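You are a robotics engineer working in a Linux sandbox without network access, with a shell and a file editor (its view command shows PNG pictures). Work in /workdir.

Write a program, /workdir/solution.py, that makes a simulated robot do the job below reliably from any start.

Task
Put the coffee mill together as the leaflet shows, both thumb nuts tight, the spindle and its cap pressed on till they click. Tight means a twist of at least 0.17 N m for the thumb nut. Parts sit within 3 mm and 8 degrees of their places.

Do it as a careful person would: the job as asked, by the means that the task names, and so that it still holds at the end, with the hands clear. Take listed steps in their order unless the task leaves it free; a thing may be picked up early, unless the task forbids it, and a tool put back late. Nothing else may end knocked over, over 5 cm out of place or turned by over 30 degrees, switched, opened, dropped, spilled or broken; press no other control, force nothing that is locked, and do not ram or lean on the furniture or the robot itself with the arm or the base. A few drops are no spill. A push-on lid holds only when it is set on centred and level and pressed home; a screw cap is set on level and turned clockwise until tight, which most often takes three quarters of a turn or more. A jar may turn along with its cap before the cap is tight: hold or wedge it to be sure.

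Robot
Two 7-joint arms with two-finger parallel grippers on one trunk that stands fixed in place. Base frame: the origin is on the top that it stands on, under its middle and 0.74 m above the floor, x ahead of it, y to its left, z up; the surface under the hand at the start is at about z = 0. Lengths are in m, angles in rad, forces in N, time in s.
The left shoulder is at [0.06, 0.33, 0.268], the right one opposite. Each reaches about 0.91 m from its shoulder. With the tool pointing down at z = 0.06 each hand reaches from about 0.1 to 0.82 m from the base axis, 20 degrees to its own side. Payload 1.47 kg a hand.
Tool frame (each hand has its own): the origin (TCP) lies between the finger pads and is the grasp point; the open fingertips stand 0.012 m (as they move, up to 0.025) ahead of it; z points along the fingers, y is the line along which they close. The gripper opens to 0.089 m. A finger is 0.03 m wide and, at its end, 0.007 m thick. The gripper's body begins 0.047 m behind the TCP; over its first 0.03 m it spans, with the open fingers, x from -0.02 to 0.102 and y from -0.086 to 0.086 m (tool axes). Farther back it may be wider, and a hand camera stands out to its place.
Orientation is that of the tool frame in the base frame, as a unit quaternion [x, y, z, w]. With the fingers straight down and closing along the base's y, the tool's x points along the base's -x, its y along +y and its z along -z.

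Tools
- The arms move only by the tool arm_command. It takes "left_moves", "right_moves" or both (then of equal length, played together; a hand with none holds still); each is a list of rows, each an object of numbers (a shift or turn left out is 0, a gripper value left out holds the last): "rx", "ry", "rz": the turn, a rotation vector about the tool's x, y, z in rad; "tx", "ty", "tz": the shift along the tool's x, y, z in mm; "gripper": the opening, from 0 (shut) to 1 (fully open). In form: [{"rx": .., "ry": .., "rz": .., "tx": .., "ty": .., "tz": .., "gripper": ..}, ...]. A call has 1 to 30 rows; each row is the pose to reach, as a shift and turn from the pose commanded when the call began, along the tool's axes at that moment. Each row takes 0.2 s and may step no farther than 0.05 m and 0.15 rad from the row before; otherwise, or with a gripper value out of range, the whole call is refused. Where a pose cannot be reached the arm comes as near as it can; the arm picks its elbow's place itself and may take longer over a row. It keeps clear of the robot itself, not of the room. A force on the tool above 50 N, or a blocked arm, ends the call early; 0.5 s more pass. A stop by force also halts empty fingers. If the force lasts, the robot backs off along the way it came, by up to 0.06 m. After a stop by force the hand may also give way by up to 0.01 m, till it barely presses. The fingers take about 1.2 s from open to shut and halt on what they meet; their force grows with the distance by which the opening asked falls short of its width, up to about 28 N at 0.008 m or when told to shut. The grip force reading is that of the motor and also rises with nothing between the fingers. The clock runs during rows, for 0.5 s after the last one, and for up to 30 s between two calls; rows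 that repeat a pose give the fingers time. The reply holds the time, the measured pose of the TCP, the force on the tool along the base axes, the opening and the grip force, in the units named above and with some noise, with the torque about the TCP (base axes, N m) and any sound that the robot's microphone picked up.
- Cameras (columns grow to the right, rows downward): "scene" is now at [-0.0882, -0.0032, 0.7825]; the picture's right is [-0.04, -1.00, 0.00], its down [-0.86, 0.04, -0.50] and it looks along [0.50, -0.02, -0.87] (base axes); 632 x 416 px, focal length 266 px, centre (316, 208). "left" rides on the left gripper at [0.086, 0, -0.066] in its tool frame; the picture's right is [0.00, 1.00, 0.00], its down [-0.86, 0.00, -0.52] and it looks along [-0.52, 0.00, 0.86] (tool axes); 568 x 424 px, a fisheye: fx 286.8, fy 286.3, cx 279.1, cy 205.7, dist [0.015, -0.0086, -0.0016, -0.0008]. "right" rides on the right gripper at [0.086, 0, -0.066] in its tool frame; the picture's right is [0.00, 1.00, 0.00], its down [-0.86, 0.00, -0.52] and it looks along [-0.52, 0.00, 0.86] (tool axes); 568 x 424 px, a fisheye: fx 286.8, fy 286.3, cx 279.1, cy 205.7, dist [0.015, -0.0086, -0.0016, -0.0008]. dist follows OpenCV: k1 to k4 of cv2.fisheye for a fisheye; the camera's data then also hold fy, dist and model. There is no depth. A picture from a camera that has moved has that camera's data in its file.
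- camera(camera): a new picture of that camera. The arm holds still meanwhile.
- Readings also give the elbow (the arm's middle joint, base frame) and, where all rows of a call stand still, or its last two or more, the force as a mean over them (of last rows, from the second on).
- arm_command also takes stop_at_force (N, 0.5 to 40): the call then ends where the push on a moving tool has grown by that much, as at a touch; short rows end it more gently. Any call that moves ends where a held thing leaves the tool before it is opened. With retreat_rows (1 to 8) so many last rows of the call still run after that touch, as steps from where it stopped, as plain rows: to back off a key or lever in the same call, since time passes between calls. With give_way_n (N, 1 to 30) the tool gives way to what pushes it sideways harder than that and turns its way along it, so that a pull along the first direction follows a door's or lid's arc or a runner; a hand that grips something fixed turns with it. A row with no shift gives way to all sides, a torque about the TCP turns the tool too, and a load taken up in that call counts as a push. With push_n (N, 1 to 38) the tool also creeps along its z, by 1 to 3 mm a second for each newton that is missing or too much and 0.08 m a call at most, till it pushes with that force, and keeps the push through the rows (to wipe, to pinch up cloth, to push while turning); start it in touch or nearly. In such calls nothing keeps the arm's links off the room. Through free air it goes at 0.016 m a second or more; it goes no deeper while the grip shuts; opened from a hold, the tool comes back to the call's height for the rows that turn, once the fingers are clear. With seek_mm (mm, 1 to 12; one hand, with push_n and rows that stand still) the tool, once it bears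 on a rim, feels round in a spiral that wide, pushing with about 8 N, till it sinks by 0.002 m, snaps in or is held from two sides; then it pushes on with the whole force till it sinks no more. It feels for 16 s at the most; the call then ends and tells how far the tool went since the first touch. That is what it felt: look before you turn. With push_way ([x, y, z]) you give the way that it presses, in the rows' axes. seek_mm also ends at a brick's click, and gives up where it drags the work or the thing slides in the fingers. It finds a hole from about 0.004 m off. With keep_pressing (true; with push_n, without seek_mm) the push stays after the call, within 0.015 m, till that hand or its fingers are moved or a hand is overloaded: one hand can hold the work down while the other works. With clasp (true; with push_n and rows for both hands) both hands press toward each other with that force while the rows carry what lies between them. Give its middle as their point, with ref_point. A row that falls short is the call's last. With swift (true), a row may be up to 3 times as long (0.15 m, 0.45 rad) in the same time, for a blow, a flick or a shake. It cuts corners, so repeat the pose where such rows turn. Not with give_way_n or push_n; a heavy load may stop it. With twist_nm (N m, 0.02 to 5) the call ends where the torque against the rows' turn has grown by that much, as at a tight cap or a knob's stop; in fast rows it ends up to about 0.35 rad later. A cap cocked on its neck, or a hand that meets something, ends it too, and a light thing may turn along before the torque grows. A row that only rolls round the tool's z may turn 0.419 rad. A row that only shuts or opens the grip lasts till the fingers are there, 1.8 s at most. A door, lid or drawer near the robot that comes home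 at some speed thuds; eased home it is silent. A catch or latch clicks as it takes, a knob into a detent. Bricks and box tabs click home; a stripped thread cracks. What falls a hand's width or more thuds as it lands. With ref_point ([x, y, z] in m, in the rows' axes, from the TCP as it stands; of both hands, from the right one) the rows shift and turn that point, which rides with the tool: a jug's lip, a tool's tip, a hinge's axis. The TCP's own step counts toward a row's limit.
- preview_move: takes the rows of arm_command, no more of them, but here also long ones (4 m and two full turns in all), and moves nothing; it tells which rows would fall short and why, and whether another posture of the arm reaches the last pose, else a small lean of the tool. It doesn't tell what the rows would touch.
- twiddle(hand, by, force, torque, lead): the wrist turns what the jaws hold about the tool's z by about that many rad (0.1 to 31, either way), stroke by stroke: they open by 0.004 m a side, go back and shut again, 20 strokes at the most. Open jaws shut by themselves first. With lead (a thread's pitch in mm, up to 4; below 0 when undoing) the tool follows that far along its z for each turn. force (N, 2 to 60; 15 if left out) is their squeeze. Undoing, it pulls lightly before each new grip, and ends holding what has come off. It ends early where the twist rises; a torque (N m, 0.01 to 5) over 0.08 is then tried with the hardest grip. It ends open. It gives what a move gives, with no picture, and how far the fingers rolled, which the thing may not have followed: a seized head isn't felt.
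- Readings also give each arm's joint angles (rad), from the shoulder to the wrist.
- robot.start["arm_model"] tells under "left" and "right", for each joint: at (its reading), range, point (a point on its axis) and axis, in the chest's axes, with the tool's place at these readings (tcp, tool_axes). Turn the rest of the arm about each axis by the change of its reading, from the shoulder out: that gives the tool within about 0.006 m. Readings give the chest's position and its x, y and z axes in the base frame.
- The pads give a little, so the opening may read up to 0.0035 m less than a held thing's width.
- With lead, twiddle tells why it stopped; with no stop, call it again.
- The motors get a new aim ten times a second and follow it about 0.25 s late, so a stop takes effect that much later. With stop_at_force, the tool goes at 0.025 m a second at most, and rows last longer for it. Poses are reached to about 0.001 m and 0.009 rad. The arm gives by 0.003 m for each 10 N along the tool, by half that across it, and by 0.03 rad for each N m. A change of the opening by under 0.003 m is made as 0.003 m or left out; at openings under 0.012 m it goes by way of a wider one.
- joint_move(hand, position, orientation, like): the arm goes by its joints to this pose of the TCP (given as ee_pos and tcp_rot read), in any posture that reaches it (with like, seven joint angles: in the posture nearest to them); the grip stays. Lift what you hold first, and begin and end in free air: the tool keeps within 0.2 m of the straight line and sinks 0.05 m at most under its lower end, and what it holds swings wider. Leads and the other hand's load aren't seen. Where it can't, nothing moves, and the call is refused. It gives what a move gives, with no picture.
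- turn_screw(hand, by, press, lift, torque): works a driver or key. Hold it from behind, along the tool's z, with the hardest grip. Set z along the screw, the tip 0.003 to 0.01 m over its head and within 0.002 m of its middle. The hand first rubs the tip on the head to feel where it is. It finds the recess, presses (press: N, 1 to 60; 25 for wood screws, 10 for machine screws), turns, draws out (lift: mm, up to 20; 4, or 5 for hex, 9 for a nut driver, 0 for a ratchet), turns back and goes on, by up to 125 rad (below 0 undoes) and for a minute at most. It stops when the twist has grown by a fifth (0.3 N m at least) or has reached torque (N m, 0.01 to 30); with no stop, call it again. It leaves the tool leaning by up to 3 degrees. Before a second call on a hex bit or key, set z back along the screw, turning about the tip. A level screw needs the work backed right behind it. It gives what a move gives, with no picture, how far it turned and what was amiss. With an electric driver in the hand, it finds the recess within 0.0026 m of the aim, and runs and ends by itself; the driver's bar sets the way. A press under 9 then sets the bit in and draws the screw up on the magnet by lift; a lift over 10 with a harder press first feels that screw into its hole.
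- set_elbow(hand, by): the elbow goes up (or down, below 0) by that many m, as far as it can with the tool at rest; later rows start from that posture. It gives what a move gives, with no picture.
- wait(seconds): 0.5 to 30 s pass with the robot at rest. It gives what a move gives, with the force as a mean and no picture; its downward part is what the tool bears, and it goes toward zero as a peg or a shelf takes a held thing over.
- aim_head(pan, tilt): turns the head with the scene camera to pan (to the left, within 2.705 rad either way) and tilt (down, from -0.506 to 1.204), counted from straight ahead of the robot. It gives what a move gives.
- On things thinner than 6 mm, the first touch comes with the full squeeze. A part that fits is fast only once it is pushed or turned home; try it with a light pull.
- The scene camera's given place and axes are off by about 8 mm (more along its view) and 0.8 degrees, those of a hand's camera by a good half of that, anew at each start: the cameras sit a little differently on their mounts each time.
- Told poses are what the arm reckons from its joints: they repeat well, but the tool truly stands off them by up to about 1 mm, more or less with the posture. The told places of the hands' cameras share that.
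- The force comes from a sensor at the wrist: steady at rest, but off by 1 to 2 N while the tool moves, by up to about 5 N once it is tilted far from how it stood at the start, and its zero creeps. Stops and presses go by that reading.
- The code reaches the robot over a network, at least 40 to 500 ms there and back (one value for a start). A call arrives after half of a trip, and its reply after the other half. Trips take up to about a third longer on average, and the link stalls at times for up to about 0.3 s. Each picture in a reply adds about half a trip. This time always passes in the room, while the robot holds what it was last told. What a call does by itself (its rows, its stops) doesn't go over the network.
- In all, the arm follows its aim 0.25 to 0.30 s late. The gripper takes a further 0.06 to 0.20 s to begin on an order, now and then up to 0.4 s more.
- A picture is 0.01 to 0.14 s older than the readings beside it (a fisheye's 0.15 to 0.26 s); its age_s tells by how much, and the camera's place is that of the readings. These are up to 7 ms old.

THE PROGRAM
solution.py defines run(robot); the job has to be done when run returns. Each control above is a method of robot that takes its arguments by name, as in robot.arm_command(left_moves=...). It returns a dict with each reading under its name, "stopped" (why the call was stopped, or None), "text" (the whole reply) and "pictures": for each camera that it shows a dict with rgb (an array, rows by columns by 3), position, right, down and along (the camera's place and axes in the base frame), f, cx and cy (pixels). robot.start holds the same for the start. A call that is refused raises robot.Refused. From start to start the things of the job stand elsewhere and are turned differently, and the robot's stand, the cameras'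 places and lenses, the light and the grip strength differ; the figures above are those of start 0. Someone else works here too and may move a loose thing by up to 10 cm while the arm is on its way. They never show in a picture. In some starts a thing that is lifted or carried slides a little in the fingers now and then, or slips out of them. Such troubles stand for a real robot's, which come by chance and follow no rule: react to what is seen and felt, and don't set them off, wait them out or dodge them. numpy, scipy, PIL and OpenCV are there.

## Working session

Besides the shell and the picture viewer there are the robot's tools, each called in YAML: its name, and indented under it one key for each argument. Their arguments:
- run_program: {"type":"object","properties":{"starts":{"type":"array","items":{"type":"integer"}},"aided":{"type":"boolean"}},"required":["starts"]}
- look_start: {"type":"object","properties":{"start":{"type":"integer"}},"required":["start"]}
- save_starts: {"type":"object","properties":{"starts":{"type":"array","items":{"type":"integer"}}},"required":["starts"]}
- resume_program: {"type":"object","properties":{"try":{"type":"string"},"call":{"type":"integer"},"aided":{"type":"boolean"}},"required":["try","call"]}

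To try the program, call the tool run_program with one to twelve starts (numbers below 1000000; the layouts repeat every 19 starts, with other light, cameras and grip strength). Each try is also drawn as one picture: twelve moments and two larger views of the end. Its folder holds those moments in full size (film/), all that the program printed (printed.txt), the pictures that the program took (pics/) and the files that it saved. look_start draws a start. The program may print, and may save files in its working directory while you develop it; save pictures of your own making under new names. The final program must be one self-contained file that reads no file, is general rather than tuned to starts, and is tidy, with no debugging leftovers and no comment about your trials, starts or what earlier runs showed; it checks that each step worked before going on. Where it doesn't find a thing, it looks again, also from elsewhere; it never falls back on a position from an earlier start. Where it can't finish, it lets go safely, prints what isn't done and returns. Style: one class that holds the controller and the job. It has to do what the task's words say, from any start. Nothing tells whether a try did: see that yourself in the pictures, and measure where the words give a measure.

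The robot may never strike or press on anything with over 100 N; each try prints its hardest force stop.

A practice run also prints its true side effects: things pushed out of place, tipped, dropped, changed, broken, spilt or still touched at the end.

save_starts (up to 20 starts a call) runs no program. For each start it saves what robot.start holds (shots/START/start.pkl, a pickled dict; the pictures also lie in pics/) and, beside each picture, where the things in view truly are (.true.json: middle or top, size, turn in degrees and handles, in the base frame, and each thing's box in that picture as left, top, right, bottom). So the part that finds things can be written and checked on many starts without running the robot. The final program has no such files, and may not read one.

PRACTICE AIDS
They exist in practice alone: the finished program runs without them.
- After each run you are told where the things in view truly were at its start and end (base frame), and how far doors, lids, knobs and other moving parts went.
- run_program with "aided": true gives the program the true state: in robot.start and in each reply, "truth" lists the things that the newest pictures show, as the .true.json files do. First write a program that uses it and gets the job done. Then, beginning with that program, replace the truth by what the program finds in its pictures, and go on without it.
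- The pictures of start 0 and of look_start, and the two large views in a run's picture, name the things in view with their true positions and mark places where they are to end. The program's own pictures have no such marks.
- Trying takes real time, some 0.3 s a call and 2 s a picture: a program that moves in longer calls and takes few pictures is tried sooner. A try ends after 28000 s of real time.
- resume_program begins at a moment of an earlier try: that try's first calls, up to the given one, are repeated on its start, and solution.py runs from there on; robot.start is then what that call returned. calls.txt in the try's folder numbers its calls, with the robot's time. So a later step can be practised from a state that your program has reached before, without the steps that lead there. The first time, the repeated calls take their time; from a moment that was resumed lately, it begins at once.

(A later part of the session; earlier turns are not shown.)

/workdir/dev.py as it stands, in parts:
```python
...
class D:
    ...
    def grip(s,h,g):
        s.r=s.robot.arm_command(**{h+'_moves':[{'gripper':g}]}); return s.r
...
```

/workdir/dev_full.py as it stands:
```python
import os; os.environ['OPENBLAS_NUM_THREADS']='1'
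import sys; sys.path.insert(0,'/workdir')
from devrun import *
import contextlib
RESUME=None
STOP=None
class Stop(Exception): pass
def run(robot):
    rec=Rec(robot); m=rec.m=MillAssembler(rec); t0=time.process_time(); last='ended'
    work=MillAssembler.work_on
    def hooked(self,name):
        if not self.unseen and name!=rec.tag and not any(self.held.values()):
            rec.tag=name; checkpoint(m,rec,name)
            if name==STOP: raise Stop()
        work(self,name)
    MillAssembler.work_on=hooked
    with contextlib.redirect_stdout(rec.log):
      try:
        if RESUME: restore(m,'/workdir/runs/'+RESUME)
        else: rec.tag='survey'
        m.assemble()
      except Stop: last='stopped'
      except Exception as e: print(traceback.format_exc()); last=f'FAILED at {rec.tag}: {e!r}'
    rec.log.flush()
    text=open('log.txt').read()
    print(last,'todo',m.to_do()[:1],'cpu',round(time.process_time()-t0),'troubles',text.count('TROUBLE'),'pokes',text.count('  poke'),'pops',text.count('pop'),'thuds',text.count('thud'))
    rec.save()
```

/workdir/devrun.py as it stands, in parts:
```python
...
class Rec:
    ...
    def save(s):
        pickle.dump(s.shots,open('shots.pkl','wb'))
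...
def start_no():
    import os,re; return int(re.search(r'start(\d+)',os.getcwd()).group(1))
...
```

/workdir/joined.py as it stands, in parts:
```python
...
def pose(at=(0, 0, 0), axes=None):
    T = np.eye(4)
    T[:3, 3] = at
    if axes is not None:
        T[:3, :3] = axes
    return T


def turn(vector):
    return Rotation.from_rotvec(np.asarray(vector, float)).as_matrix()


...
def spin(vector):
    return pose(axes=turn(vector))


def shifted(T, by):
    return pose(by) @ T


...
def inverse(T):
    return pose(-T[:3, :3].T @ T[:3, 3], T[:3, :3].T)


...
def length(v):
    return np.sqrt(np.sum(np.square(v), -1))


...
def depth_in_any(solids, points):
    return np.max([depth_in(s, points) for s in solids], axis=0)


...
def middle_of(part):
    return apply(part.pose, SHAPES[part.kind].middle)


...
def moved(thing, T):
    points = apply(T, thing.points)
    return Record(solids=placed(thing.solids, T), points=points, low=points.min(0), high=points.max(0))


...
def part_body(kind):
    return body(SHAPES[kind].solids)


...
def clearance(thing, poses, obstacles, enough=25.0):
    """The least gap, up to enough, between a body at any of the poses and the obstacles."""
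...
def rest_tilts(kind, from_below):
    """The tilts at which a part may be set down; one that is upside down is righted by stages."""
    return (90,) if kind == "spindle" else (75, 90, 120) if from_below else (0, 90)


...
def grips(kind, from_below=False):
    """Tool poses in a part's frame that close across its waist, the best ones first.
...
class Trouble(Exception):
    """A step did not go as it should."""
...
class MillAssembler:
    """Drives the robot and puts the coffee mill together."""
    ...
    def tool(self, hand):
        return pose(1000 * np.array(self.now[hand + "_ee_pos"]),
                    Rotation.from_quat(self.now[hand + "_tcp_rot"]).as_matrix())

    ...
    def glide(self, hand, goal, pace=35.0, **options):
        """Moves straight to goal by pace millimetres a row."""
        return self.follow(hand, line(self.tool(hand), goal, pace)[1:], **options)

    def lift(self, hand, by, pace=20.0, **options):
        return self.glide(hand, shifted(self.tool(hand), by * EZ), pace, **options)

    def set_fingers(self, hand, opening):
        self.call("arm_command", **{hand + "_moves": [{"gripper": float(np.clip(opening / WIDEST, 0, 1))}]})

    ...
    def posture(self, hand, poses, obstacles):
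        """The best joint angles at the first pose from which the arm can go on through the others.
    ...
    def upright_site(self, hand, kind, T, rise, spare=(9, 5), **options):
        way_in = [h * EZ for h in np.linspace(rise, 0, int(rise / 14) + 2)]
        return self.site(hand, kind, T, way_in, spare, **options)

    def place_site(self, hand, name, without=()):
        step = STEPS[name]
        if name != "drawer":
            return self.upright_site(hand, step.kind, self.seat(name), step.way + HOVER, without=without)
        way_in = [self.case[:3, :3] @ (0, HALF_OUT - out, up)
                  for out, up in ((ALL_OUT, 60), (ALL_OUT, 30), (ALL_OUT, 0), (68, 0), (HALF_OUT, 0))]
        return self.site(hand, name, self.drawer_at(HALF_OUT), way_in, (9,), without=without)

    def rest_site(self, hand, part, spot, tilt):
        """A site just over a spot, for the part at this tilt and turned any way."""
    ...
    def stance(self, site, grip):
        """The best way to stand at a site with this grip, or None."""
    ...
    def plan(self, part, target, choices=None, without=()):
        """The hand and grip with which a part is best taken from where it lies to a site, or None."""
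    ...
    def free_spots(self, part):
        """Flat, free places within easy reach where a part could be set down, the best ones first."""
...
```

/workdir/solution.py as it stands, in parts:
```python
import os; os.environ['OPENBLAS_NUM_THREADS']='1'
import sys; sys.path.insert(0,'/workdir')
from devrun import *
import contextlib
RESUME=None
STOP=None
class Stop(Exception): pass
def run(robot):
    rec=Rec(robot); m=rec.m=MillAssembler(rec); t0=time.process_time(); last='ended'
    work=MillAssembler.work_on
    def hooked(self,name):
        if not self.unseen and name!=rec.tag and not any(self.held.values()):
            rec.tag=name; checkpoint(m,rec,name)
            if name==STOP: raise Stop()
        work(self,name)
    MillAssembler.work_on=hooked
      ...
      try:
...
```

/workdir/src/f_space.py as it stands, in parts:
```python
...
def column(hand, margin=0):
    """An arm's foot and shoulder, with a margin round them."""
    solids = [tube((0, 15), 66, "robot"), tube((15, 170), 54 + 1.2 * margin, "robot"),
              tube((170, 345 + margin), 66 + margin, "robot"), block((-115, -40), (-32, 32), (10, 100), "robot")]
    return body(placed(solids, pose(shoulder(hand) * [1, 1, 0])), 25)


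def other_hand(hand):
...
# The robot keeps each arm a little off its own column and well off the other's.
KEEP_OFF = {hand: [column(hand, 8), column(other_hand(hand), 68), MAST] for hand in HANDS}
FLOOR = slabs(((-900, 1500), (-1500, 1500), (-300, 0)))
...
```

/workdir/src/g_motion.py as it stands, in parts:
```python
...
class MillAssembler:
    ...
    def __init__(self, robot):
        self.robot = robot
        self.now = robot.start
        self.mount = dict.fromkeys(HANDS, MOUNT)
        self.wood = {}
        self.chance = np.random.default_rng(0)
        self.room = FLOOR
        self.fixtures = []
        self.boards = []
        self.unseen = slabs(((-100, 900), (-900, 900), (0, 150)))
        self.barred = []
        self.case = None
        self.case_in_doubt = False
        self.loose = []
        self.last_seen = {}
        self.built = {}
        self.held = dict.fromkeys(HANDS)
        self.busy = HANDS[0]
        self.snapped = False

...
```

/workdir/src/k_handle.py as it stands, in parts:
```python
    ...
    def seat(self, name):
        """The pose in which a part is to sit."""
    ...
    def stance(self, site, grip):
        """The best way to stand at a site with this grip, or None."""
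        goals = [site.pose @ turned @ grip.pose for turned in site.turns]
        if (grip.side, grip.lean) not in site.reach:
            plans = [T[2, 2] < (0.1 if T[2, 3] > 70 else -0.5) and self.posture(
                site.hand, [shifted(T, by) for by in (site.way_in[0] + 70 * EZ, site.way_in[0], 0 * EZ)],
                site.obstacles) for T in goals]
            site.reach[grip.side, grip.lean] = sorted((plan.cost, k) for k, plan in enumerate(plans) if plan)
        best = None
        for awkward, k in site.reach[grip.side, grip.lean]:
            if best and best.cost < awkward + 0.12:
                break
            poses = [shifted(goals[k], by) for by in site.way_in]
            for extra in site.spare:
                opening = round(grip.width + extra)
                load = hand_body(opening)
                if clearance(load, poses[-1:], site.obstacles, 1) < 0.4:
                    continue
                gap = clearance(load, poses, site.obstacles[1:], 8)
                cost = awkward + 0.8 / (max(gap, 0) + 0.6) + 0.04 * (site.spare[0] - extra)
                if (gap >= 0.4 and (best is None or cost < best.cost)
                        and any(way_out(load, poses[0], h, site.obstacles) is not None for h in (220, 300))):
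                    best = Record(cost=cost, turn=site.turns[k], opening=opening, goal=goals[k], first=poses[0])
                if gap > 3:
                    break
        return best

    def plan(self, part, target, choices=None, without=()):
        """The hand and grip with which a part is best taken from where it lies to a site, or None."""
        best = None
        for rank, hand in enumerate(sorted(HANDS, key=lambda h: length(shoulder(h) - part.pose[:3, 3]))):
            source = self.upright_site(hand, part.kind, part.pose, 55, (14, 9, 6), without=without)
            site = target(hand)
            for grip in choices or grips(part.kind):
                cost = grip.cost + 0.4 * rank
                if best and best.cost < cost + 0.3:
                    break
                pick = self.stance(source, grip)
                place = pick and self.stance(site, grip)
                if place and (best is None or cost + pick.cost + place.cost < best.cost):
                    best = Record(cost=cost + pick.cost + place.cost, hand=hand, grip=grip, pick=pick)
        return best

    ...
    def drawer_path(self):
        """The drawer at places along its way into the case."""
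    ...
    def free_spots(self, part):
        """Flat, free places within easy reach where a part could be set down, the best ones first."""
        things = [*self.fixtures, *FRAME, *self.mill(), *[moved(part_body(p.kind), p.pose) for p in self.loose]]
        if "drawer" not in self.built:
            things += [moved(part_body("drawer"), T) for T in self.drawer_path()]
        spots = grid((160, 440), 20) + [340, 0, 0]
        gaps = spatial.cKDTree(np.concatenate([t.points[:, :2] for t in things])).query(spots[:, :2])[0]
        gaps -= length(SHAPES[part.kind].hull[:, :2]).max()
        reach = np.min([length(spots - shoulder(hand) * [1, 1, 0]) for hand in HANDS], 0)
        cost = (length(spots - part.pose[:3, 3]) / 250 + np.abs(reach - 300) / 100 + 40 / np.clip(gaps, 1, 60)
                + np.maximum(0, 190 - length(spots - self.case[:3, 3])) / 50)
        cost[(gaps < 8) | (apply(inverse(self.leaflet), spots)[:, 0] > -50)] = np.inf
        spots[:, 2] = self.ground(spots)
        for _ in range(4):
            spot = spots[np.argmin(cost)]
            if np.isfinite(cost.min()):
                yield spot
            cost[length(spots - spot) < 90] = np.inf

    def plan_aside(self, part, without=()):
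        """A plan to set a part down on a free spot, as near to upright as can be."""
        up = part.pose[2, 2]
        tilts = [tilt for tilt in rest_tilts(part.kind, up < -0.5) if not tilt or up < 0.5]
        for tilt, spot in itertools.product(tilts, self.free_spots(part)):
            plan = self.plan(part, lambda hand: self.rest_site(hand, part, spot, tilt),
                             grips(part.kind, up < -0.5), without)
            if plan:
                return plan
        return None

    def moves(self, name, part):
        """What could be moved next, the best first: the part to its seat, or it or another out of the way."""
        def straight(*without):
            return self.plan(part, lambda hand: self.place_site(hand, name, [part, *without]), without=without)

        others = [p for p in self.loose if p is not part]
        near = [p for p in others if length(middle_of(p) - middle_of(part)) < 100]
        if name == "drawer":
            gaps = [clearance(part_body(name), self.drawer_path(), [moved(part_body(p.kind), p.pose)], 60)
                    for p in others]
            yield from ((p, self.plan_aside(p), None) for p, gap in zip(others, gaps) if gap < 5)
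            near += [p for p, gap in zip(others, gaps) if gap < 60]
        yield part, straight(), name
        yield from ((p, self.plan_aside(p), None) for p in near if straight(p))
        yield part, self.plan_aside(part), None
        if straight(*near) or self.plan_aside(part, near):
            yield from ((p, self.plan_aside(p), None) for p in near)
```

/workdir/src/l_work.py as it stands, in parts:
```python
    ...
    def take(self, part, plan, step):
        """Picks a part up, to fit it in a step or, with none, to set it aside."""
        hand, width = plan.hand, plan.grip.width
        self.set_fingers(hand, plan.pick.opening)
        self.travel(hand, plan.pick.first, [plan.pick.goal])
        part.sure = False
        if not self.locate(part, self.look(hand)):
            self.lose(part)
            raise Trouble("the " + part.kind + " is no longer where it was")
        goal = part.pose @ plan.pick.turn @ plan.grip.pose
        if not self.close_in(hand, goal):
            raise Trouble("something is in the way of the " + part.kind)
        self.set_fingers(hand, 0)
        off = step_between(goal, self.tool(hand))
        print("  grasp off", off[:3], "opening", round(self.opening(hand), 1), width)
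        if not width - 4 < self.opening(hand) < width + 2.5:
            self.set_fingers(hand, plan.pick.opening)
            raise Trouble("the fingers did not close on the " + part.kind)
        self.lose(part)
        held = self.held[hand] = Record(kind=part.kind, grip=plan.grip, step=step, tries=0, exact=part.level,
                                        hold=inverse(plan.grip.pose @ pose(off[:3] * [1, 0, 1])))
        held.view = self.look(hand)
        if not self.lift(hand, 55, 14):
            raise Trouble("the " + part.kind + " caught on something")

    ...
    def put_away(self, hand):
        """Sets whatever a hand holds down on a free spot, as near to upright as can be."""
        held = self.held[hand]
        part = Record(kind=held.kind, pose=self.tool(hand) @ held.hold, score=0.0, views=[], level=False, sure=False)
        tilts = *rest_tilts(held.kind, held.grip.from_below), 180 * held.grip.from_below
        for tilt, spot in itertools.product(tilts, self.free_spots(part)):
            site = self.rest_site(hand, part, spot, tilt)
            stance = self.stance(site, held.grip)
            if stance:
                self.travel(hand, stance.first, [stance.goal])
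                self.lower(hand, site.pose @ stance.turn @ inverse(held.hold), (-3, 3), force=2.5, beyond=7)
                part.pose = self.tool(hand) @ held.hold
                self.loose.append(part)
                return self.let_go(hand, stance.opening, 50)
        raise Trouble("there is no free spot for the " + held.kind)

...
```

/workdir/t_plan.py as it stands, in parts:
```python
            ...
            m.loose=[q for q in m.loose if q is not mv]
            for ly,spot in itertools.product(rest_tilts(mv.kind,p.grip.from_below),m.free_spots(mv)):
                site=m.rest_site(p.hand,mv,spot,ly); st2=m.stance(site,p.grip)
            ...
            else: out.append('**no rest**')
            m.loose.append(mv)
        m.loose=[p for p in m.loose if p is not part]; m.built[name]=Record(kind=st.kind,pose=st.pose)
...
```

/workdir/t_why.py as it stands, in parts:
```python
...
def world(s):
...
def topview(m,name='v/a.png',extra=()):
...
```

```bash
cd /workdir && python - <<'E'
s=open('dev_full.py').read()
s=s.replace("STOP=None\n","STOP=None\nDROPS=None\n")
s=s.replace("    MillAssembler.work_on=hooked\n","""    MillAssembler.work_on=hooked
    take=MillAssembler.take; rng=np.random.default_rng(start_no()); todo=list(DROPS or [])
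    def dropping(self,part,plan,step):
        take(self,part,plan,step)
        if step in todo:
            todo.remove(step); hand=plan.hand; held=self.held[hand]
            self.lift(hand,rng.uniform(30,90)); self.glide(hand,self.tool(hand)@spin(EY*rng.choice([-1,1])*rng.uniform(10,30)*DEG))
            self.held[hand]=None; self.last_seen[held.kind]=self.tool(hand)[:3,3]; self.set_fingers(hand,held.grip.width+12)
            raise Trouble('TEST DROP of the '+held.kind)
    MillAssembler.take=dropping
    insp=MillAssembler.inspect
    def inspecting(self,part):
        insp(self,part)
        for t in getattr(rec,'latest',[]):
            if NAMES.get(t['name'])==part.kind: print('    TRUE',part.kind,t['centre'],'tilt',t['tilt'],'| believed',[middle_of(p).round(1).tolist() for p in self.loose if p.kind==part.kind])
    MillAssembler.inspect=inspecting
""")
open('dev_full.py','w').write(s)
E
sed 's/^DROPS=None/DROPS=["spindle","cone","ring","spring","washer","hopper","bridge","first nut","second nut","collar","crank","cap","grip"]/' dev_full.py > solution.py; timeout 550 python t_plan.py 2 3 5 6 7 2>&1 | cut -c1-300
```

```text
2 19 ['drawer:drawer r 45 8.8']
3 40 []
5 30 []
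6 30 []
7 20 []
```

```bash
cd /workdir && python - <<'E'
def sub(f,a,b,n=1):
    s=open('src/'+f).read(); assert s.count(a)==1,(f,a,s.count(a))
    open('src/'+f,'w').write(s.replace(a,b))
sub('k_handle.py','''        yield part, straight(), name
''','''        direct = straight()
        if direct and direct.cost > 4.5 and part.pose[2, 2] > 0.9 and part.kind not in self.set_aside:
            yield part, self.plan_aside(part), None
        yield part, direct, name
''')
sub('g_motion.py','''        self.last_seen = {}
''','''        self.last_seen = {}
        self.set_aside = set()
''')
sub('l_work.py','''                self.loose.append(part)
''','''                self.loose.append(part)
                self.set_aside.add(part.kind)
''')
s=open('t_plan.py').read().replace("            m.loose.append(mv)","            m.loose.append(mv); m.set_aside.add(mv.kind)"); open('t_plan.py','w').write(s)
E
(timeout 560 python t_plan.py 2 0 1 4 8 9 10 11 > v/f1.txt 2>&1 & timeout 560 python t_plan.py 12 13 14 15 16 17 18 > v/f2.txt 2>&1; wait); cut -c1-300 v/f1.txt v/f2.txt
```

```text
2 44 ['drawer:drawer>aside l 9 2.7', 'drawer:drawer>aside l 35 2.9', 'drawer:drawer>aside l 35 2.9', 'drawer:drawer>aside l 35 2.9', 'drawer:drawer>aside l 35 2.9', 'drawer:drawer>aside l 35 2.9']
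0 36 []
1 73 ['grip:grip>aside r -55 4.8', 'grip:grip l 78 5.1']
4 41 []
8 54 ['drawer:drawer>aside l -35 3.0', 'crank:crank r 25 3.4']
9 46 []
10 17 []
11 41 ['drawer:crank>aside l 0 2.0', 'drawer:grip>aside r 0 1.0']
12 59 ['drawer:drawer>aside l -35 3.6', '**no rest**', 'drawer:drawer l 0 5.3']
13 34 ['drawer:grip>aside r 0 1.4']
14 44 ['drawer:drawer l 0 4.6']
15 45 ['drawer:hopper>aside l 14 1.7', 'ring:ring l 19 4.1']
16 45 []
17 33 ['grip:grip r 78 4.8']
18 32 ['drawer:drawer>aside l 35 2.6', 'drawer:drawer l 0 4.5']
```

```bash
cd /workdir && cat > t_oa.py <<'E'
from t_why import *
ims=[]
for s in (2,12,18):
    m=world(s); part=[p for p in m.loose if p.kind=='drawer'][0]
    for hand in HANDS:
        site=m.place_site(hand,'drawer',[part])
        ok=[(g.lean,round(g.side/DEG),round(st.cost,1)) for g in grips('drawer') for st in [m.stance(site,g)] if st]
        print(s,hand,sorted({(a,b):c for a,b,c in ok[::-1]}.items()))
    print(list(m.free_spots(part)))
    ims.append(cv2.resize(topview(m),(650,450),interpolation=cv2.INTER_AREA)[...,::-1])
save('v/a.png',ims,3)
E
python t_oa.py; grep -v -E '^[0-9]+ ' runs/022_start12/log.txt | grep -E '^drawer'
```

```text
2 left [((-14, 0), np.float64(0.6)), ((0, 0), np.float64(0.7)), ((0, 180), np.float64(0.6)), ((9, 180), np.float64(0.6)), ((14, 180), np.float64(0.3)), ((19, 180), np.float64(0.4))]
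2 right [((-45, 0), np.float64(4.5)), ((-35, 0), np.float64(3.6)), ((-25, 0), np.float64(2.9)), ((-14, 0), np.float64(1.7)), ((0, 0), np.float64(0.8)), ((0, 180), np.float64(0.8)), ((9, 180), np.float64(1.1)), ((14, 180), np.float64(1.8)), ((19, 180), np.float64(2.1)), ((25, 180), np.float64(2.9)), ((35, 180), np.float64(3.7)), ((45, 180), np.float64(3.9))]
[array([340., 440.,   0.]), array([240., 440.,   0.]), array([180., 220.,   0.]), array([ 180., -220.,    0.])]
12 left [((0, 0), np.float64(1.4)), ((0, 180), np.float64(1.4)), ((9, 180), np.float64(2.0))]
12 right [((0, 0), np.float64(0.3)), ((0, 180), np.float64(0.3))]
[array([ 360., -400.,    0.]), array([ 260., -440.,    0.])]
18 left [((-45, 0), np.float64(1.3)), ((-35, 0), np.float64(1.0)), ((-25, 0), np.float64(1.2)), ((-14, 0), np.float64(0.5)), ((0, 0), np.float64(0.5)), ((0, 180), np.float64(0.5)), ((9, 180), np.float64(0.3)), ((14, 180), np.float64(0.4)), ((19, 180), np.float64(0.6)), ((25, 180), np.float64(1.2)), ((35, 180), np.float64(1.0)), ((45, 180), np.float64(1.5))]
18 right []
[array([ 300., -440.,    0.]), array([180., 440.,   0.]), array([ 460., -440.,    0.]), array([ 180., -140.,    0.])]
drawer | drawer drawer right 9 28.708333333333332 3.1
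```

View /workdir/v/a.png

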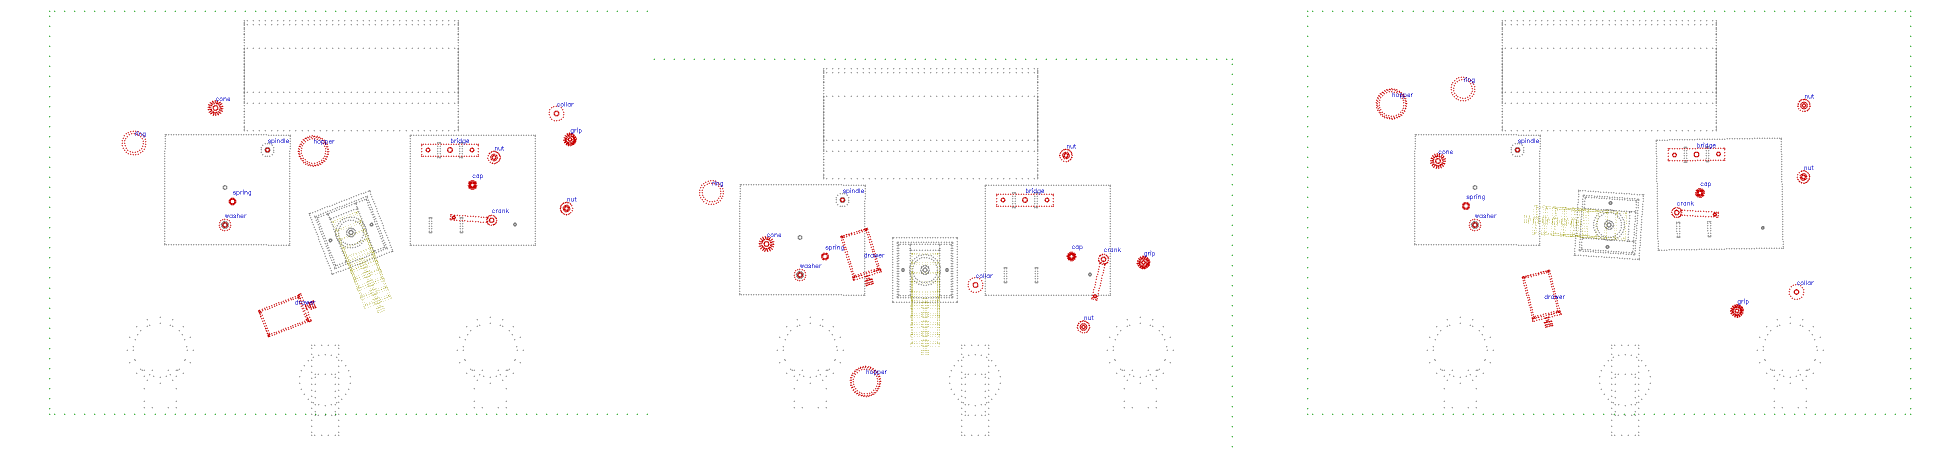

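```bash
cd /workdir && cat > t_oa.py <<'E'
from t_why import *
m=world(2); part=[p for p in m.loose if p.kind=='drawer'][0]
p=m.plan_aside(part); m.loose=[q for q in m.loose if q is not part]
spot=next(m.free_spots(part)); site=m.rest_site(p.hand,part,spot,0); st=m.stance(site,p.grip); part.pose=shifted(site.pose@st.turn,-3*EZ); m.loose.append(part)
print(spot,part.pose,st.cost, m.table[:3,3])
for h in range(0,360,30):
    part.pose=pose(spot,turn(EZ*h*DEG))@pose(-SHAPES['drawer'].middle*[1,1,0])
    src=m.upright_site('left','drawer',part.pose,55,(14,9,6))
    ok=[(g.lean,round(g.side/DEG),round(float(st.cost),1)) for g in grips('drawer') if abs(g.lean)<10 for st in [m.stance(src,g)] if st]
    print(h,sorted({(a,b):c for a,b,c in ok[::-1]}.items()),{(round(k[0]/DEG),k[1]):[round(float(c),1) for c,_ in v] for k,v in src.reach.items()})
E
python t_oa.py
```

```text
[340. 440.   0.] [[  0.71   0.71   0.   330.98]
 [ -0.71   0.71   0.   449.02]
 [  0.     0.     1.     0.  ]
 [  0.     0.     0.     1.  ]] 0.21000744009243652 [335. -52.   0.]
0 [] {(0, 0): [], (180, 0): [], (0, 9): [], (180, 9): []}
30 [] {(0, 0): [0.3], (180, 0): [0.7], (0, 9): [], (180, 9): [1.2]}
60 [((0, 180), 0.5), ((9, 180), 0.9)] {(0, 0): [0.3], (180, 0): [0.3], (0, 9): [], (180, 9): [0.8]}
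90 [((0, 180), 0.4), ((9, 180), 0.5)] {(0, 0): [0.3], (180, 0): [0.3], (0, 9): [], (180, 9): [0.4]}
120 [((0, 180), 0.4), ((9, 180), 0.3)] {(0, 0): [0.2], (180, 0): [0.2], (0, 9): [], (180, 9): [0.1]}
150 [((9, 180), 0.2)] {(0, 0): [0.2], (180, 0): [0.2], (0, 9): [], (180, 9): [0.1]}
180 [] {(0, 0): [], (180, 0): [], (0, 9): [], (180, 9): []}
210 [] {(0, 0): [], (180, 0): [], (0, 9): [0.8], (180, 9): []}
240 [((9, 0), 0.7)] {(0, 0): [], (180, 0): [], (0, 9): [0.5], (180, 9): []}
270 [((9, 0), 0.4)] {(0, 0): [], (180, 0): [], (0, 9): [0.3], (180, 9): []}
300 [((9, 0), 0.3)] {(0, 0): [], (180, 0): [], (0, 9): [0.2], (180, 9): []}
330 [] {(0, 0): [], (180, 0): [], (0, 9): [0.1], (180, 9): []}
```

```bash
cd /workdir && python - <<'E'
def sub(f,a,b,n=1):
    s=open('src/'+f).read(); assert s.count(a)==1,(f,a,s.count(a))
    open('src/'+f,'w').write(s.replace(a,b))
sub('k_handle.py','''        cost = (length(spots - part.pose[:3, 3]) / 250 + np.abs(reach - 300) / 100 + 40 / np.clip(gaps, 1, 60)
                + np.maximum(0, 190 - length(spots - self.case[:3, 3])) / 50)''','''        tall = [s for thing in (*self.room, *self.fixtures[:1], *FRAME) for s in thing.solids]
        cramped = np.maximum(0, 160 + depth_in_any(tall, spots + 200 * EZ))
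        cost = (length(spots - part.pose[:3, 3]) / 250 + np.abs(reach - 300) / 100 + 40 / np.clip(gaps, 1, 60)
                + np.maximum(0, 190 - length(spots - self.case[:3, 3])) / 50 + cramped / 30)''')
E
grep -n -A8 'def place_room' src/h_find.py; (timeout 560 python t_plan.py 2 8 11 > v/f1.txt 2>&1 & timeout 560 python t_plan.py 12 18 15 1 > v/f2.txt 2>&1; wait); cut -c1-300 v/f1.txt v/f2.txt
```

```text
33:    def place_room(self, table, leaflet):
34-        """Sets up the walls, which stand along the table's far and left edges, and the leaflet."""
35-        self.table, self.leaflet = table, leaflet
36-        self.room = FLOOR + [moved(slab, pose(table[:3, 3])) for slab in SURROUNDINGS]
37-        sheet = block((-3, 60), (-214, 214), (-30, 306), "paper")
38-        prop = block((60, 195), (-214, 214), (0, 110), "paper")
39-        self.fixtures[:1] = [moved(body([*placed([sheet], spin(EY * 29.3 * DEG)), prop], 12), leaflet)]
40-
41-    def spot_case(self, view):
2 26 ['drawer:drawer>aside l 9 2.6', 'drawer:drawer l 0 4.6']
8 54 ['drawer:drawer>aside l -35 3.0', 'crank:crank r 25 3.4']
11 44 ['drawer:crank>aside l 0 2.0', 'drawer:grip>aside r 0 1.0']
12 56 ['drawer:drawer>aside l -35 3.6', '**no rest**', 'drawer:drawer l 0 5.3']
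18 40 ['drawer:drawer>aside l 35 2.6', 'drawer:drawer>aside r 0 1.0', 'drawer:drawer>aside r 0 1.0', 'drawer:drawer>aside r 0 1.0', 'drawer:drawer>aside r 0 1.0', 'drawer:drawer>aside r 0 1.0']
15 44 ['drawer:hopper>aside l 19 1.7', 'ring:ring l 35 3.8']
1 63 ['grip:grip>aside r -55 4.8', 'grip:grip l 78 5.1']
```

```bash
cd /workdir && python - <<'E'
def sub(f,a,b,n=1):
    s=open('src/'+f).read(); assert s.count(a)==1,(f,a,s.count(a))
    open('src/'+f,'w').write(s.replace(a,b))
s=open('src/k_handle.py').read()
i=s.index('    def plan_aside(')
s=s[:i]+'''    def plan_aside(self, part, name=None, without=()):
        """A plan to set a part down on a free spot, as near to upright as can be.

        With the name of its step, the spot is one from which it is easily taken on to its seat.
        """
        up, plans = part.pose[2, 2], []
        for tilt in rest_tilts(part.kind, up < -0.5):
            for spot in self.free_spots(part) if up < 0.5 or not tilt else ():
                plan = self.plan(part, lambda hand: self.rest_site(hand, part, spot, tilt),
                                 grips(part.kind, up < -0.5), without)
                if plan:
                    there = Record(kind=part.kind, pose=shifted(plan.end, -3 * EZ))
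                    onward = name and not tilt and self.plan(there, lambda hand: self.place_site(hand, name, [part]))
                    plan.spot, plan.onward = spot, onward.cost if onward else 20
                    if not name or tilt or plan.onward < 2:
                        return plan
                    plans.append(plan)
            if plans:
                return min(plans, key=lambda plan: plan.cost + plan.onward)
        return None

    def moves(self, name, part):
        """What could be moved next, the best first: the part to its seat, or it or another out of the way."""
        def straight(*without):
            return self.plan(part, lambda hand: self.place_site(hand, name, [part, *without]), without=without)

        others = [p for p in self.loose if p is not part]
        near = [p for p in others if length(middle_of(p) - middle_of(part)) < 100]
        if name == "drawer":
            gaps = [clearance(part_body(name), self.drawer_path(), [moved(part_body(p.kind), p.pose)], 60)
                    for p in others]
            yield from ((p, self.plan_aside(p), None) for p, gap in zip(others, gaps) if gap < 5)
            near += [p for p, gap in zip(others, gaps) if gap < 60]
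        direct = straight()
        aside = (not direct or direct.cost > 4.5) and self.plan_aside(part, name)
        if direct and not (aside and aside.onward < direct.cost - 1.5):
            yield part, direct, name
        elif not direct:
            yield from ((p, self.plan_aside(p), None) for p in near if straight(p))
        yield part, aside, None
        if straight(*near) or self.plan_aside(part, without=near):
            yield from ((p, self.plan_aside(p), None) for p in sorted(near, key=lambda p: p.kind in self.set_aside))
'''
open('src/k_handle.py','w').write(s)
sub('k_handle.py','''                    best = Record(cost=cost + pick.cost + place.cost, hand=hand, grip=grip, pick=pick)''',
'''                    best = Record(cost=cost + pick.cost + place.cost, hand=hand, grip=grip, pick=pick,
                                  end=site.pose @ place.turn, spot=None)''')
sub('k_handle.py','for _ in range(4):\n            spot = spots','for _ in range(6):\n            spot = spots')
sub('l_work.py','''        held = self.held[hand] = Record(kind=part.kind, grip=plan.grip, step=step, tries=0, exact=part.level,
                                        hold=inverse(plan.grip.pose @ pose(off[:3] * [1, 0, 1])))''','''        held = self.held[hand] = Record(kind=part.kind, grip=plan.grip, step=step, spot=plan.spot, tries=0,
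                                        exact=part.level, hold=inverse(plan.grip.pose @ pose(off[:3] * [1, 0, 1])))''')
sub('l_work.py','''        for tilt, spot in itertools.product(tilts, self.free_spots(part)):''','''        spots = [spot for spot in (held.spot, *self.free_spots(part)) if spot is not None]
        for tilt, spot in itertools.product(tilts, spots):''')
for f in ('t_plan.py','t_flip.py'):
    s=open(f).read().replace("m.free_spots(mv))","[p.spot,*m.free_spots(mv)])").replace("m.loose.append(mv)\n","m.loose.append(mv); m.set_aside.add(mv.kind)\n"); open(f,'w').write(s)
E
(timeout 560 python t_plan.py 2 8 11 14 > v/f1.txt 2>&1 & timeout 560 python t_plan.py 12 18 15 1 17 > v/f2.txt 2>&1; wait); cut -c1-300 v/f1.txt v/f2.txt
```

```text
2 34 ['drawer:drawer>aside l 45 3.6']
8 49 ['drawer:drawer>aside l -35 3.0', 'crank:crank r 25 3.4']
11 40 ['drawer:crank>aside l 0 2.0', 'drawer:grip>aside r 0 1.0']
14 37 ['drawer:drawer l 0 4.6']
12 63 ['drawer:drawer>aside l -35 3.6', '**no rest**', 'drawer:drawer>aside l -35 3.6', '**no rest**', 'drawer:drawer>aside l -35 3.6', '**no rest**', 'drawer:drawer>aside l -35 3.6', '**no rest**', 'drawer:drawer>aside l -35 3.6', '**no rest**', 'drawer:drawer>aside l -35 3.6', '**no rest**']
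18 40 ['drawer:drawer>aside l 35 2.6']
15 42 ['drawer:hopper>aside l 19 1.7', 'ring:ring l 35 3.8']
1 76 ['grip:grip>aside r -55 4.8', 'grip:grip>aside r -55 7.4']
17 56 ['grip:grip r 78 4.8']
```

```bash
cd /workdir && python - <<'E'
def sub(f,a,b,n=1):
    s=open('src/'+f).read(); assert s.count(a)==1,(f,a,s.count(a))
    open('src/'+f,'w').write(s.replace(a,b))
sub('f_space.py','column(other_hand(hand), 68)','column(other_hand(hand), 63)')
sub('f_space.py','54 + 1.2 * margin','54 + min(1.2 * margin, 54)')
sub('k_handle.py','''        goals = [site.pose @ turned @ grip.pose for turned in site.turns]
        if (grip.side, grip.lean) not in site.reach:
            plans = [T[2, 2] < (0.1 if T[2, 3] > 70 else -0.5) and self.posture(
                site.hand, [shifted(T, by) for by in (site.way_in[0] + 70 * EZ, site.way_in[0], 0 * EZ)],
                site.obstacles) for T in goals]
''','''        def reached(T):
            poses = [shifted(T, by) for by in (site.way_in[0] + 70 * EZ, site.way_in[0], 0 * EZ)]
            return T[2, 2] < (0.1 if T[2, 3] > 70 else -0.5) and self.posture(site.hand, poses, site.obstacles)

        goals = [site.pose @ turned @ grip.pose for turned in site.turns]
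        if (grip.side, grip.lean) not in site.reach:
            plans = map(reached, goals)
''')
sub('k_handle.py','''                if (gap >= 0.4 and (best is None or cost < best.cost)
''','''                if (gap >= 0.4 and (best is None or cost < best.cost) and reached(goals[k])
''')
E
(timeout 560 python t_plan.py 2 1 > v/f1.txt 2>&1 & timeout 560 python t_plan.py 12 18 8 > v/f2.txt 2>&1; wait); cut -c1-300 v/f1.txt v/f2.txt
```

```text
2 48 ['drawer:drawer>aside l 45 3.6']
1 83 ['grip:grip>aside l -55 4.6', 'grip:grip l 45 3.8']
12 57 ['drawer:drawer>aside l -35 3.8']
18 64 ['drawer:drawer>aside r 25 2.2']
8 57 ['drawer:drawer>aside l -35 3.0', 'crank:crank r 25 3.4']
```

run_program:
  starts: [3,5,6,7]
  aided: true

```text
start 3: the program ran to its end; ended at 944 s after 389 calls; force stops 0; side effects: none; picture: runs/023_start3/film.png
truly, at the start (base frame, m): coffee mill case middle [0.34, 0.014, 0.072], turned 88.0 degrees; grounds box middle [0.556, 0.381, 0.019], turned -58.0 degrees; cone burr middle [0.402, 0.112, 0.017], turned 95.0 degrees; ring burr middle [0.184, 0.129, 0.012], turned -95.0 degrees; burr spring middle [0.364, 0.217, 0.019], turned 134.0 degrees; thrust washer middle [0.31, 0.25, 0.018], turned -90.0 degrees; copper hopper middle [0.199, 0.271, 0.025], turned 43.0 degrees; bridge bar middle [0.46, -0.2, 0.02], turned -90.0 degrees; grind collar middle [0.388, -0.451, 0.009], turned -147.0 degrees; crank arm middle [0.361, -0.164, 0.021], turned -121.0 degrees; crank grip middle [0.186, -0.109, 0.018], turned -114.0 degrees; mill spindle middle [0.46, 0.165, 0.063], turned -90.0 degrees; thumb nut middle [0.365, -0.362, 0.015], turned 101.0 degrees; thumb nut middle [0.204, -0.232, 0.007], turned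 -86.0 degrees; spindle cap middle [0.358, -0.253, 0.016], turned 29.0 degrees; blue crank board middle [0.38, -0.245, 0.01], turned -90.0 degrees
truly, at the end (base frame, m): coffee mill case middle [0.34, 0.014, 0.072], turned 88.0 degrees; grounds box middle [0.36, 0.014, 0.031], turned 88.0 degrees; cone burr middle [0.393, 0.306, 0.02], turned 131.0 degrees; ring burr middle [0.184, 0.129, 0.012], turned -95.0 degrees; burr spring middle [0.364, 0.217, 0.019], turned 134.0 degrees; thrust washer middle [0.31, 0.25, 0.018], turned -90.0 degrees; copper hopper middle [0.199, 0.271, 0.025], turned 43.0 degrees; bridge bar middle [0.46, -0.2, 0.02], turned -90.0 degrees; grind collar middle [0.388, -0.451, 0.009], turned -147.0 degrees; crank arm middle [0.361, -0.164, 0.021], turned -121.0 degrees; crank grip middle [0.186, -0.109, 0.018], turned -114.0 degrees; mill spindle middle [0.34, 0.014, 0.115], turned -104.0 degrees; thumb nut middle [0.365, -0.362, 0.015], turned 101.0 degrees; thumb nut middle [0.204, -0.232, 0.007], turned -86.0 degrees; spindle cap middle [0.358, -0.253, 0.016], turned 29.0 degrees
ended todo ['cone'] cpu 278 troubles 12 pokes 13 pops 0 thuds 2

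start 5: the program ran to its end; ended at 785 s after 265 calls; force stops 0; side effects: none; picture: runs/023_start5/film.png
truly, at the start (base frame, m): coffee mill case middle [0.343, -0.089, 0.072], turned -174.0 degrees; grounds box middle [0.245, 0.085, 0.026], turned -87.0 degrees; cone burr middle [0.43, 0.104, 0.02], turned 19.0 degrees; ring burr middle [0.526, 0.328, 0.012], turned 107.0 degrees; burr spring middle [0.379, 0.126, 0.019], turned -54.0 degrees; thrust washer middle [0.293, 0.142, 0.018], turned -90.0 degrees; copper hopper middle [0.288, 0.278, 0.031], turned 109.0 degrees; bridge bar middle [0.46, -0.3, 0.02], turned -90.0 degrees; grind collar middle [0.663, -0.422, 0.009], turned -175.0 degrees; crank arm middle [0.41, -0.235, 0.021], turned 97.0 degrees; crank grip middle [0.183, -0.395, 0.018], turned -80.0 degrees; mill spindle middle [0.443, 0.056, 0.063], turned -90.0 degrees; thumb nut middle [0.197, -0.208, 0.007], turned -129.0 degrees; thumb nut middle [0.588, -0.371, 0.007], turned 70.0 degrees; spindle cap middle [0.336, -0.348, 0.016], turned -132.0 degrees; coffee mill leaflet middle [0.61, -0.093, 0.133], turned -89.0 degrees
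truly, at the end (base frame, m): coffee mill case middle [0.343, -0.089, 0.072], turned -174.0 degrees; grounds box middle [0.341, -0.069, 0.031], turned -174.0 degrees; cone burr middle [0.43, 0.104, 0.02], turned 19.0 degrees; ring burr middle [0.526, 0.328, 0.012], turned 107.0 degrees; burr spring middle [0.379, 0.126, 0.019], turned -54.0 degrees; thrust washer middle [0.293, 0.142, 0.018], turned -90.0 degrees; copper hopper middle [0.288, 0.278, 0.031], turned 109.0 degrees; bridge bar middle [0.46, -0.3, 0.02], turned -90.0 degrees; grind collar middle [0.663, -0.422, 0.009], turned -175.0 degrees; crank arm middle [0.41, -0.235, 0.021], turned 97.0 degrees; crank grip middle [0.183, -0.395, 0.018], turned -80.0 degrees; mill spindle middle [0.443, 0.056, 0.063], turned -90.0 degrees; thumb nut middle [0.197, -0.208, 0.007], turned -129.0 degrees; thumb nut middle [0.588, -0.371, 0.007], turned 70.0 degrees; spindle cap middle [0.336, -0.348, 0.016], turned -132.0 degrees
ended todo ['spindle'] cpu 418 troubles 11 pokes 0 pops 0 thuds 0

start 6: the program ran to its end; ended at 692 s after 259 calls; force stops 0; side effects: none; picture: runs/023_start6/film.png
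truly, at the start (base frame, m): coffee mill case middle [0.283, 0.023, 0.072], turned -83.0 degrees; grounds box middle [0.228, 0.184, 0.023], turned -104.0 degrees; cone burr middle [0.212, 0.262, 0.012], turned 163.0 degrees; ring burr middle [0.437, 0.477, 0.012], turned 177.0 degrees; burr spring middle [0.363, 0.292, 0.019], turned -169.0 degrees; thrust washer middle [0.31, 0.3, 0.018], turned -90.0 degrees; copper hopper middle [0.189, 0.456, 0.025], turned 170.0 degrees; bridge bar middle [0.46, -0.15, 0.02], turned -90.0 degrees; grind collar middle [0.189, -0.1, 0.009], turned 91.0 degrees; crank arm middle [0.242, -0.213, 0.013], turned 112.0 degrees; crank grip middle [0.33, -0.085, 0.026], turned 20.0 degrees; mill spindle middle [0.46, 0.215, 0.063], turned -90.0 degrees; thumb nut middle [0.481, -0.327, 0.011], turned -154.0 degrees; thumb nut middle [0.406, 0.108, 0.007], turned -5.0 degrees; spindle cap middle [0.376, -0.157, 0.016], turned 103.0 degrees; blue crank board middle [0.38, -0.195, 0.01], turned -90.0 degrees
truly, at the end (base frame, m): coffee mill case middle [0.283, 0.023, 0.072], turned -83.0 degrees; grounds box middle [0.263, 0.02, 0.031], turned -84.0 degrees; cone burr middle [0.212, 0.262, 0.012], turned 163.0 degrees; ring burr middle [0.437, 0.477, 0.012], turned 177.0 degrees; burr spring middle [0.363, 0.292, 0.019], turned -169.0 degrees; thrust washer middle [0.31, 0.3, 0.018], turned -90.0 degrees; copper hopper middle [0.189, 0.456, 0.025], turned 170.0 degrees; bridge bar middle [0.46, -0.15, 0.02], turned -90.0 degrees; grind collar middle [0.189, -0.1, 0.009], turned 91.0 degrees; crank arm middle [0.242, -0.213, 0.013], turned 112.0 degrees; crank grip middle [0.33, -0.085, 0.026], turned 20.0 degrees; mill spindle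 middle [0.506, 0.136, 0.004], turned -16.0 degrees; thumb nut middle [0.481, -0.327, 0.011], turned -154.0 degrees; thumb nut middle [0.406, 0.108, 0.007], turned -5.0 degrees; spindle cap middle [0.376, -0.157, 0.016], turned 103.0 degrees
ended todo ['spindle'] cpu 311 troubles 11 pokes 0 pops 0 thuds 1

start 7: the program ran to its end; ended at 710 s after 249 calls; force stops 0; side effects: none; picture: runs/023_start7/film.png
truly, at the start (base frame, m): coffee mill case middle [0.322, 0.065, 0.072], turned -68.0 degrees; grounds box middle [0.247, 0.417, 0.026], turned 76.0 degrees; cone burr middle [0.437, 0.398, 0.02], turned 22.0 degrees; ring burr middle [0.546, 0.309, 0.012], turned -80.0 degrees; burr spring middle [0.353, 0.323, 0.019], turned 0.0 degrees; thrust washer middle [0.289, 0.343, 0.018], turned -96.0 degrees; copper hopper middle [0.367, 0.443, 0.033], turned 75.0 degrees; bridge bar middle [0.46, -0.15, 0.02], turned -90.0 degrees; grind collar middle [0.322, -0.25, 0.017], turned -168.0 degrees; crank arm middle [0.508, -0.319, 0.017], turned -63.0 degrees; crank grip middle [0.196, -0.072, 0.018], turned 60.0 degrees; mill spindle middle [0.429, 0.243, 0.063], turned -96.0 degrees; thumb nut middle [0.469, -0.062, 0.01], turned 142.0 degrees; thumb nut middle [0.334, -0.395, 0.007], turned 142.0 degrees; spindle cap middle [0.35, -0.205, 0.016], turned -170.0 degrees; coffee mill leaflet middle [0.607, 0.053, 0.133], turned -91.0 degrees
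truly, at the end (base frame, m): coffee mill case middle [0.322, 0.065, 0.072], turned -68.0 degrees; grounds box middle [0.303, 0.058, 0.031], turned -68.0 degrees; cone burr middle [0.437, 0.398, 0.02], turned 22.0 degrees; ring burr middle [0.546, 0.309, 0.012], turned -80.0 degrees; burr spring middle [0.353, 0.323, 0.019], turned 0.0 degrees; thrust washer middle [0.288, 0.343, 0.018], turned -96.0 degrees; copper hopper middle [0.367, 0.443, 0.033], turned 75.0 degrees; bridge bar middle [0.46, -0.15, 0.02], turned -90.0 degrees; grind collar middle [0.322, -0.25, 0.017], turned -168.0 degrees; crank arm middle [0.508, -0.319, 0.017], turned -63.0 degrees; crank grip middle [0.196, -0.072, 0.018], turned 60.0 degrees; mill spindle middle [0.503, 0.216, 0.004], turned -8.0 degrees; thumb nut middle [0.469, -0.062, 0.01], turned 142.0 degrees; thumb nut middle [0.334, -0.395, 0.007], turned 142.0 degrees; spindle cap middle [0.35, -0.205, 0.016], turned -170.0 degrees
ended todo ['spindle'] cpu 377 troubles 11 pokes 0 pops 0 thuds 2
```

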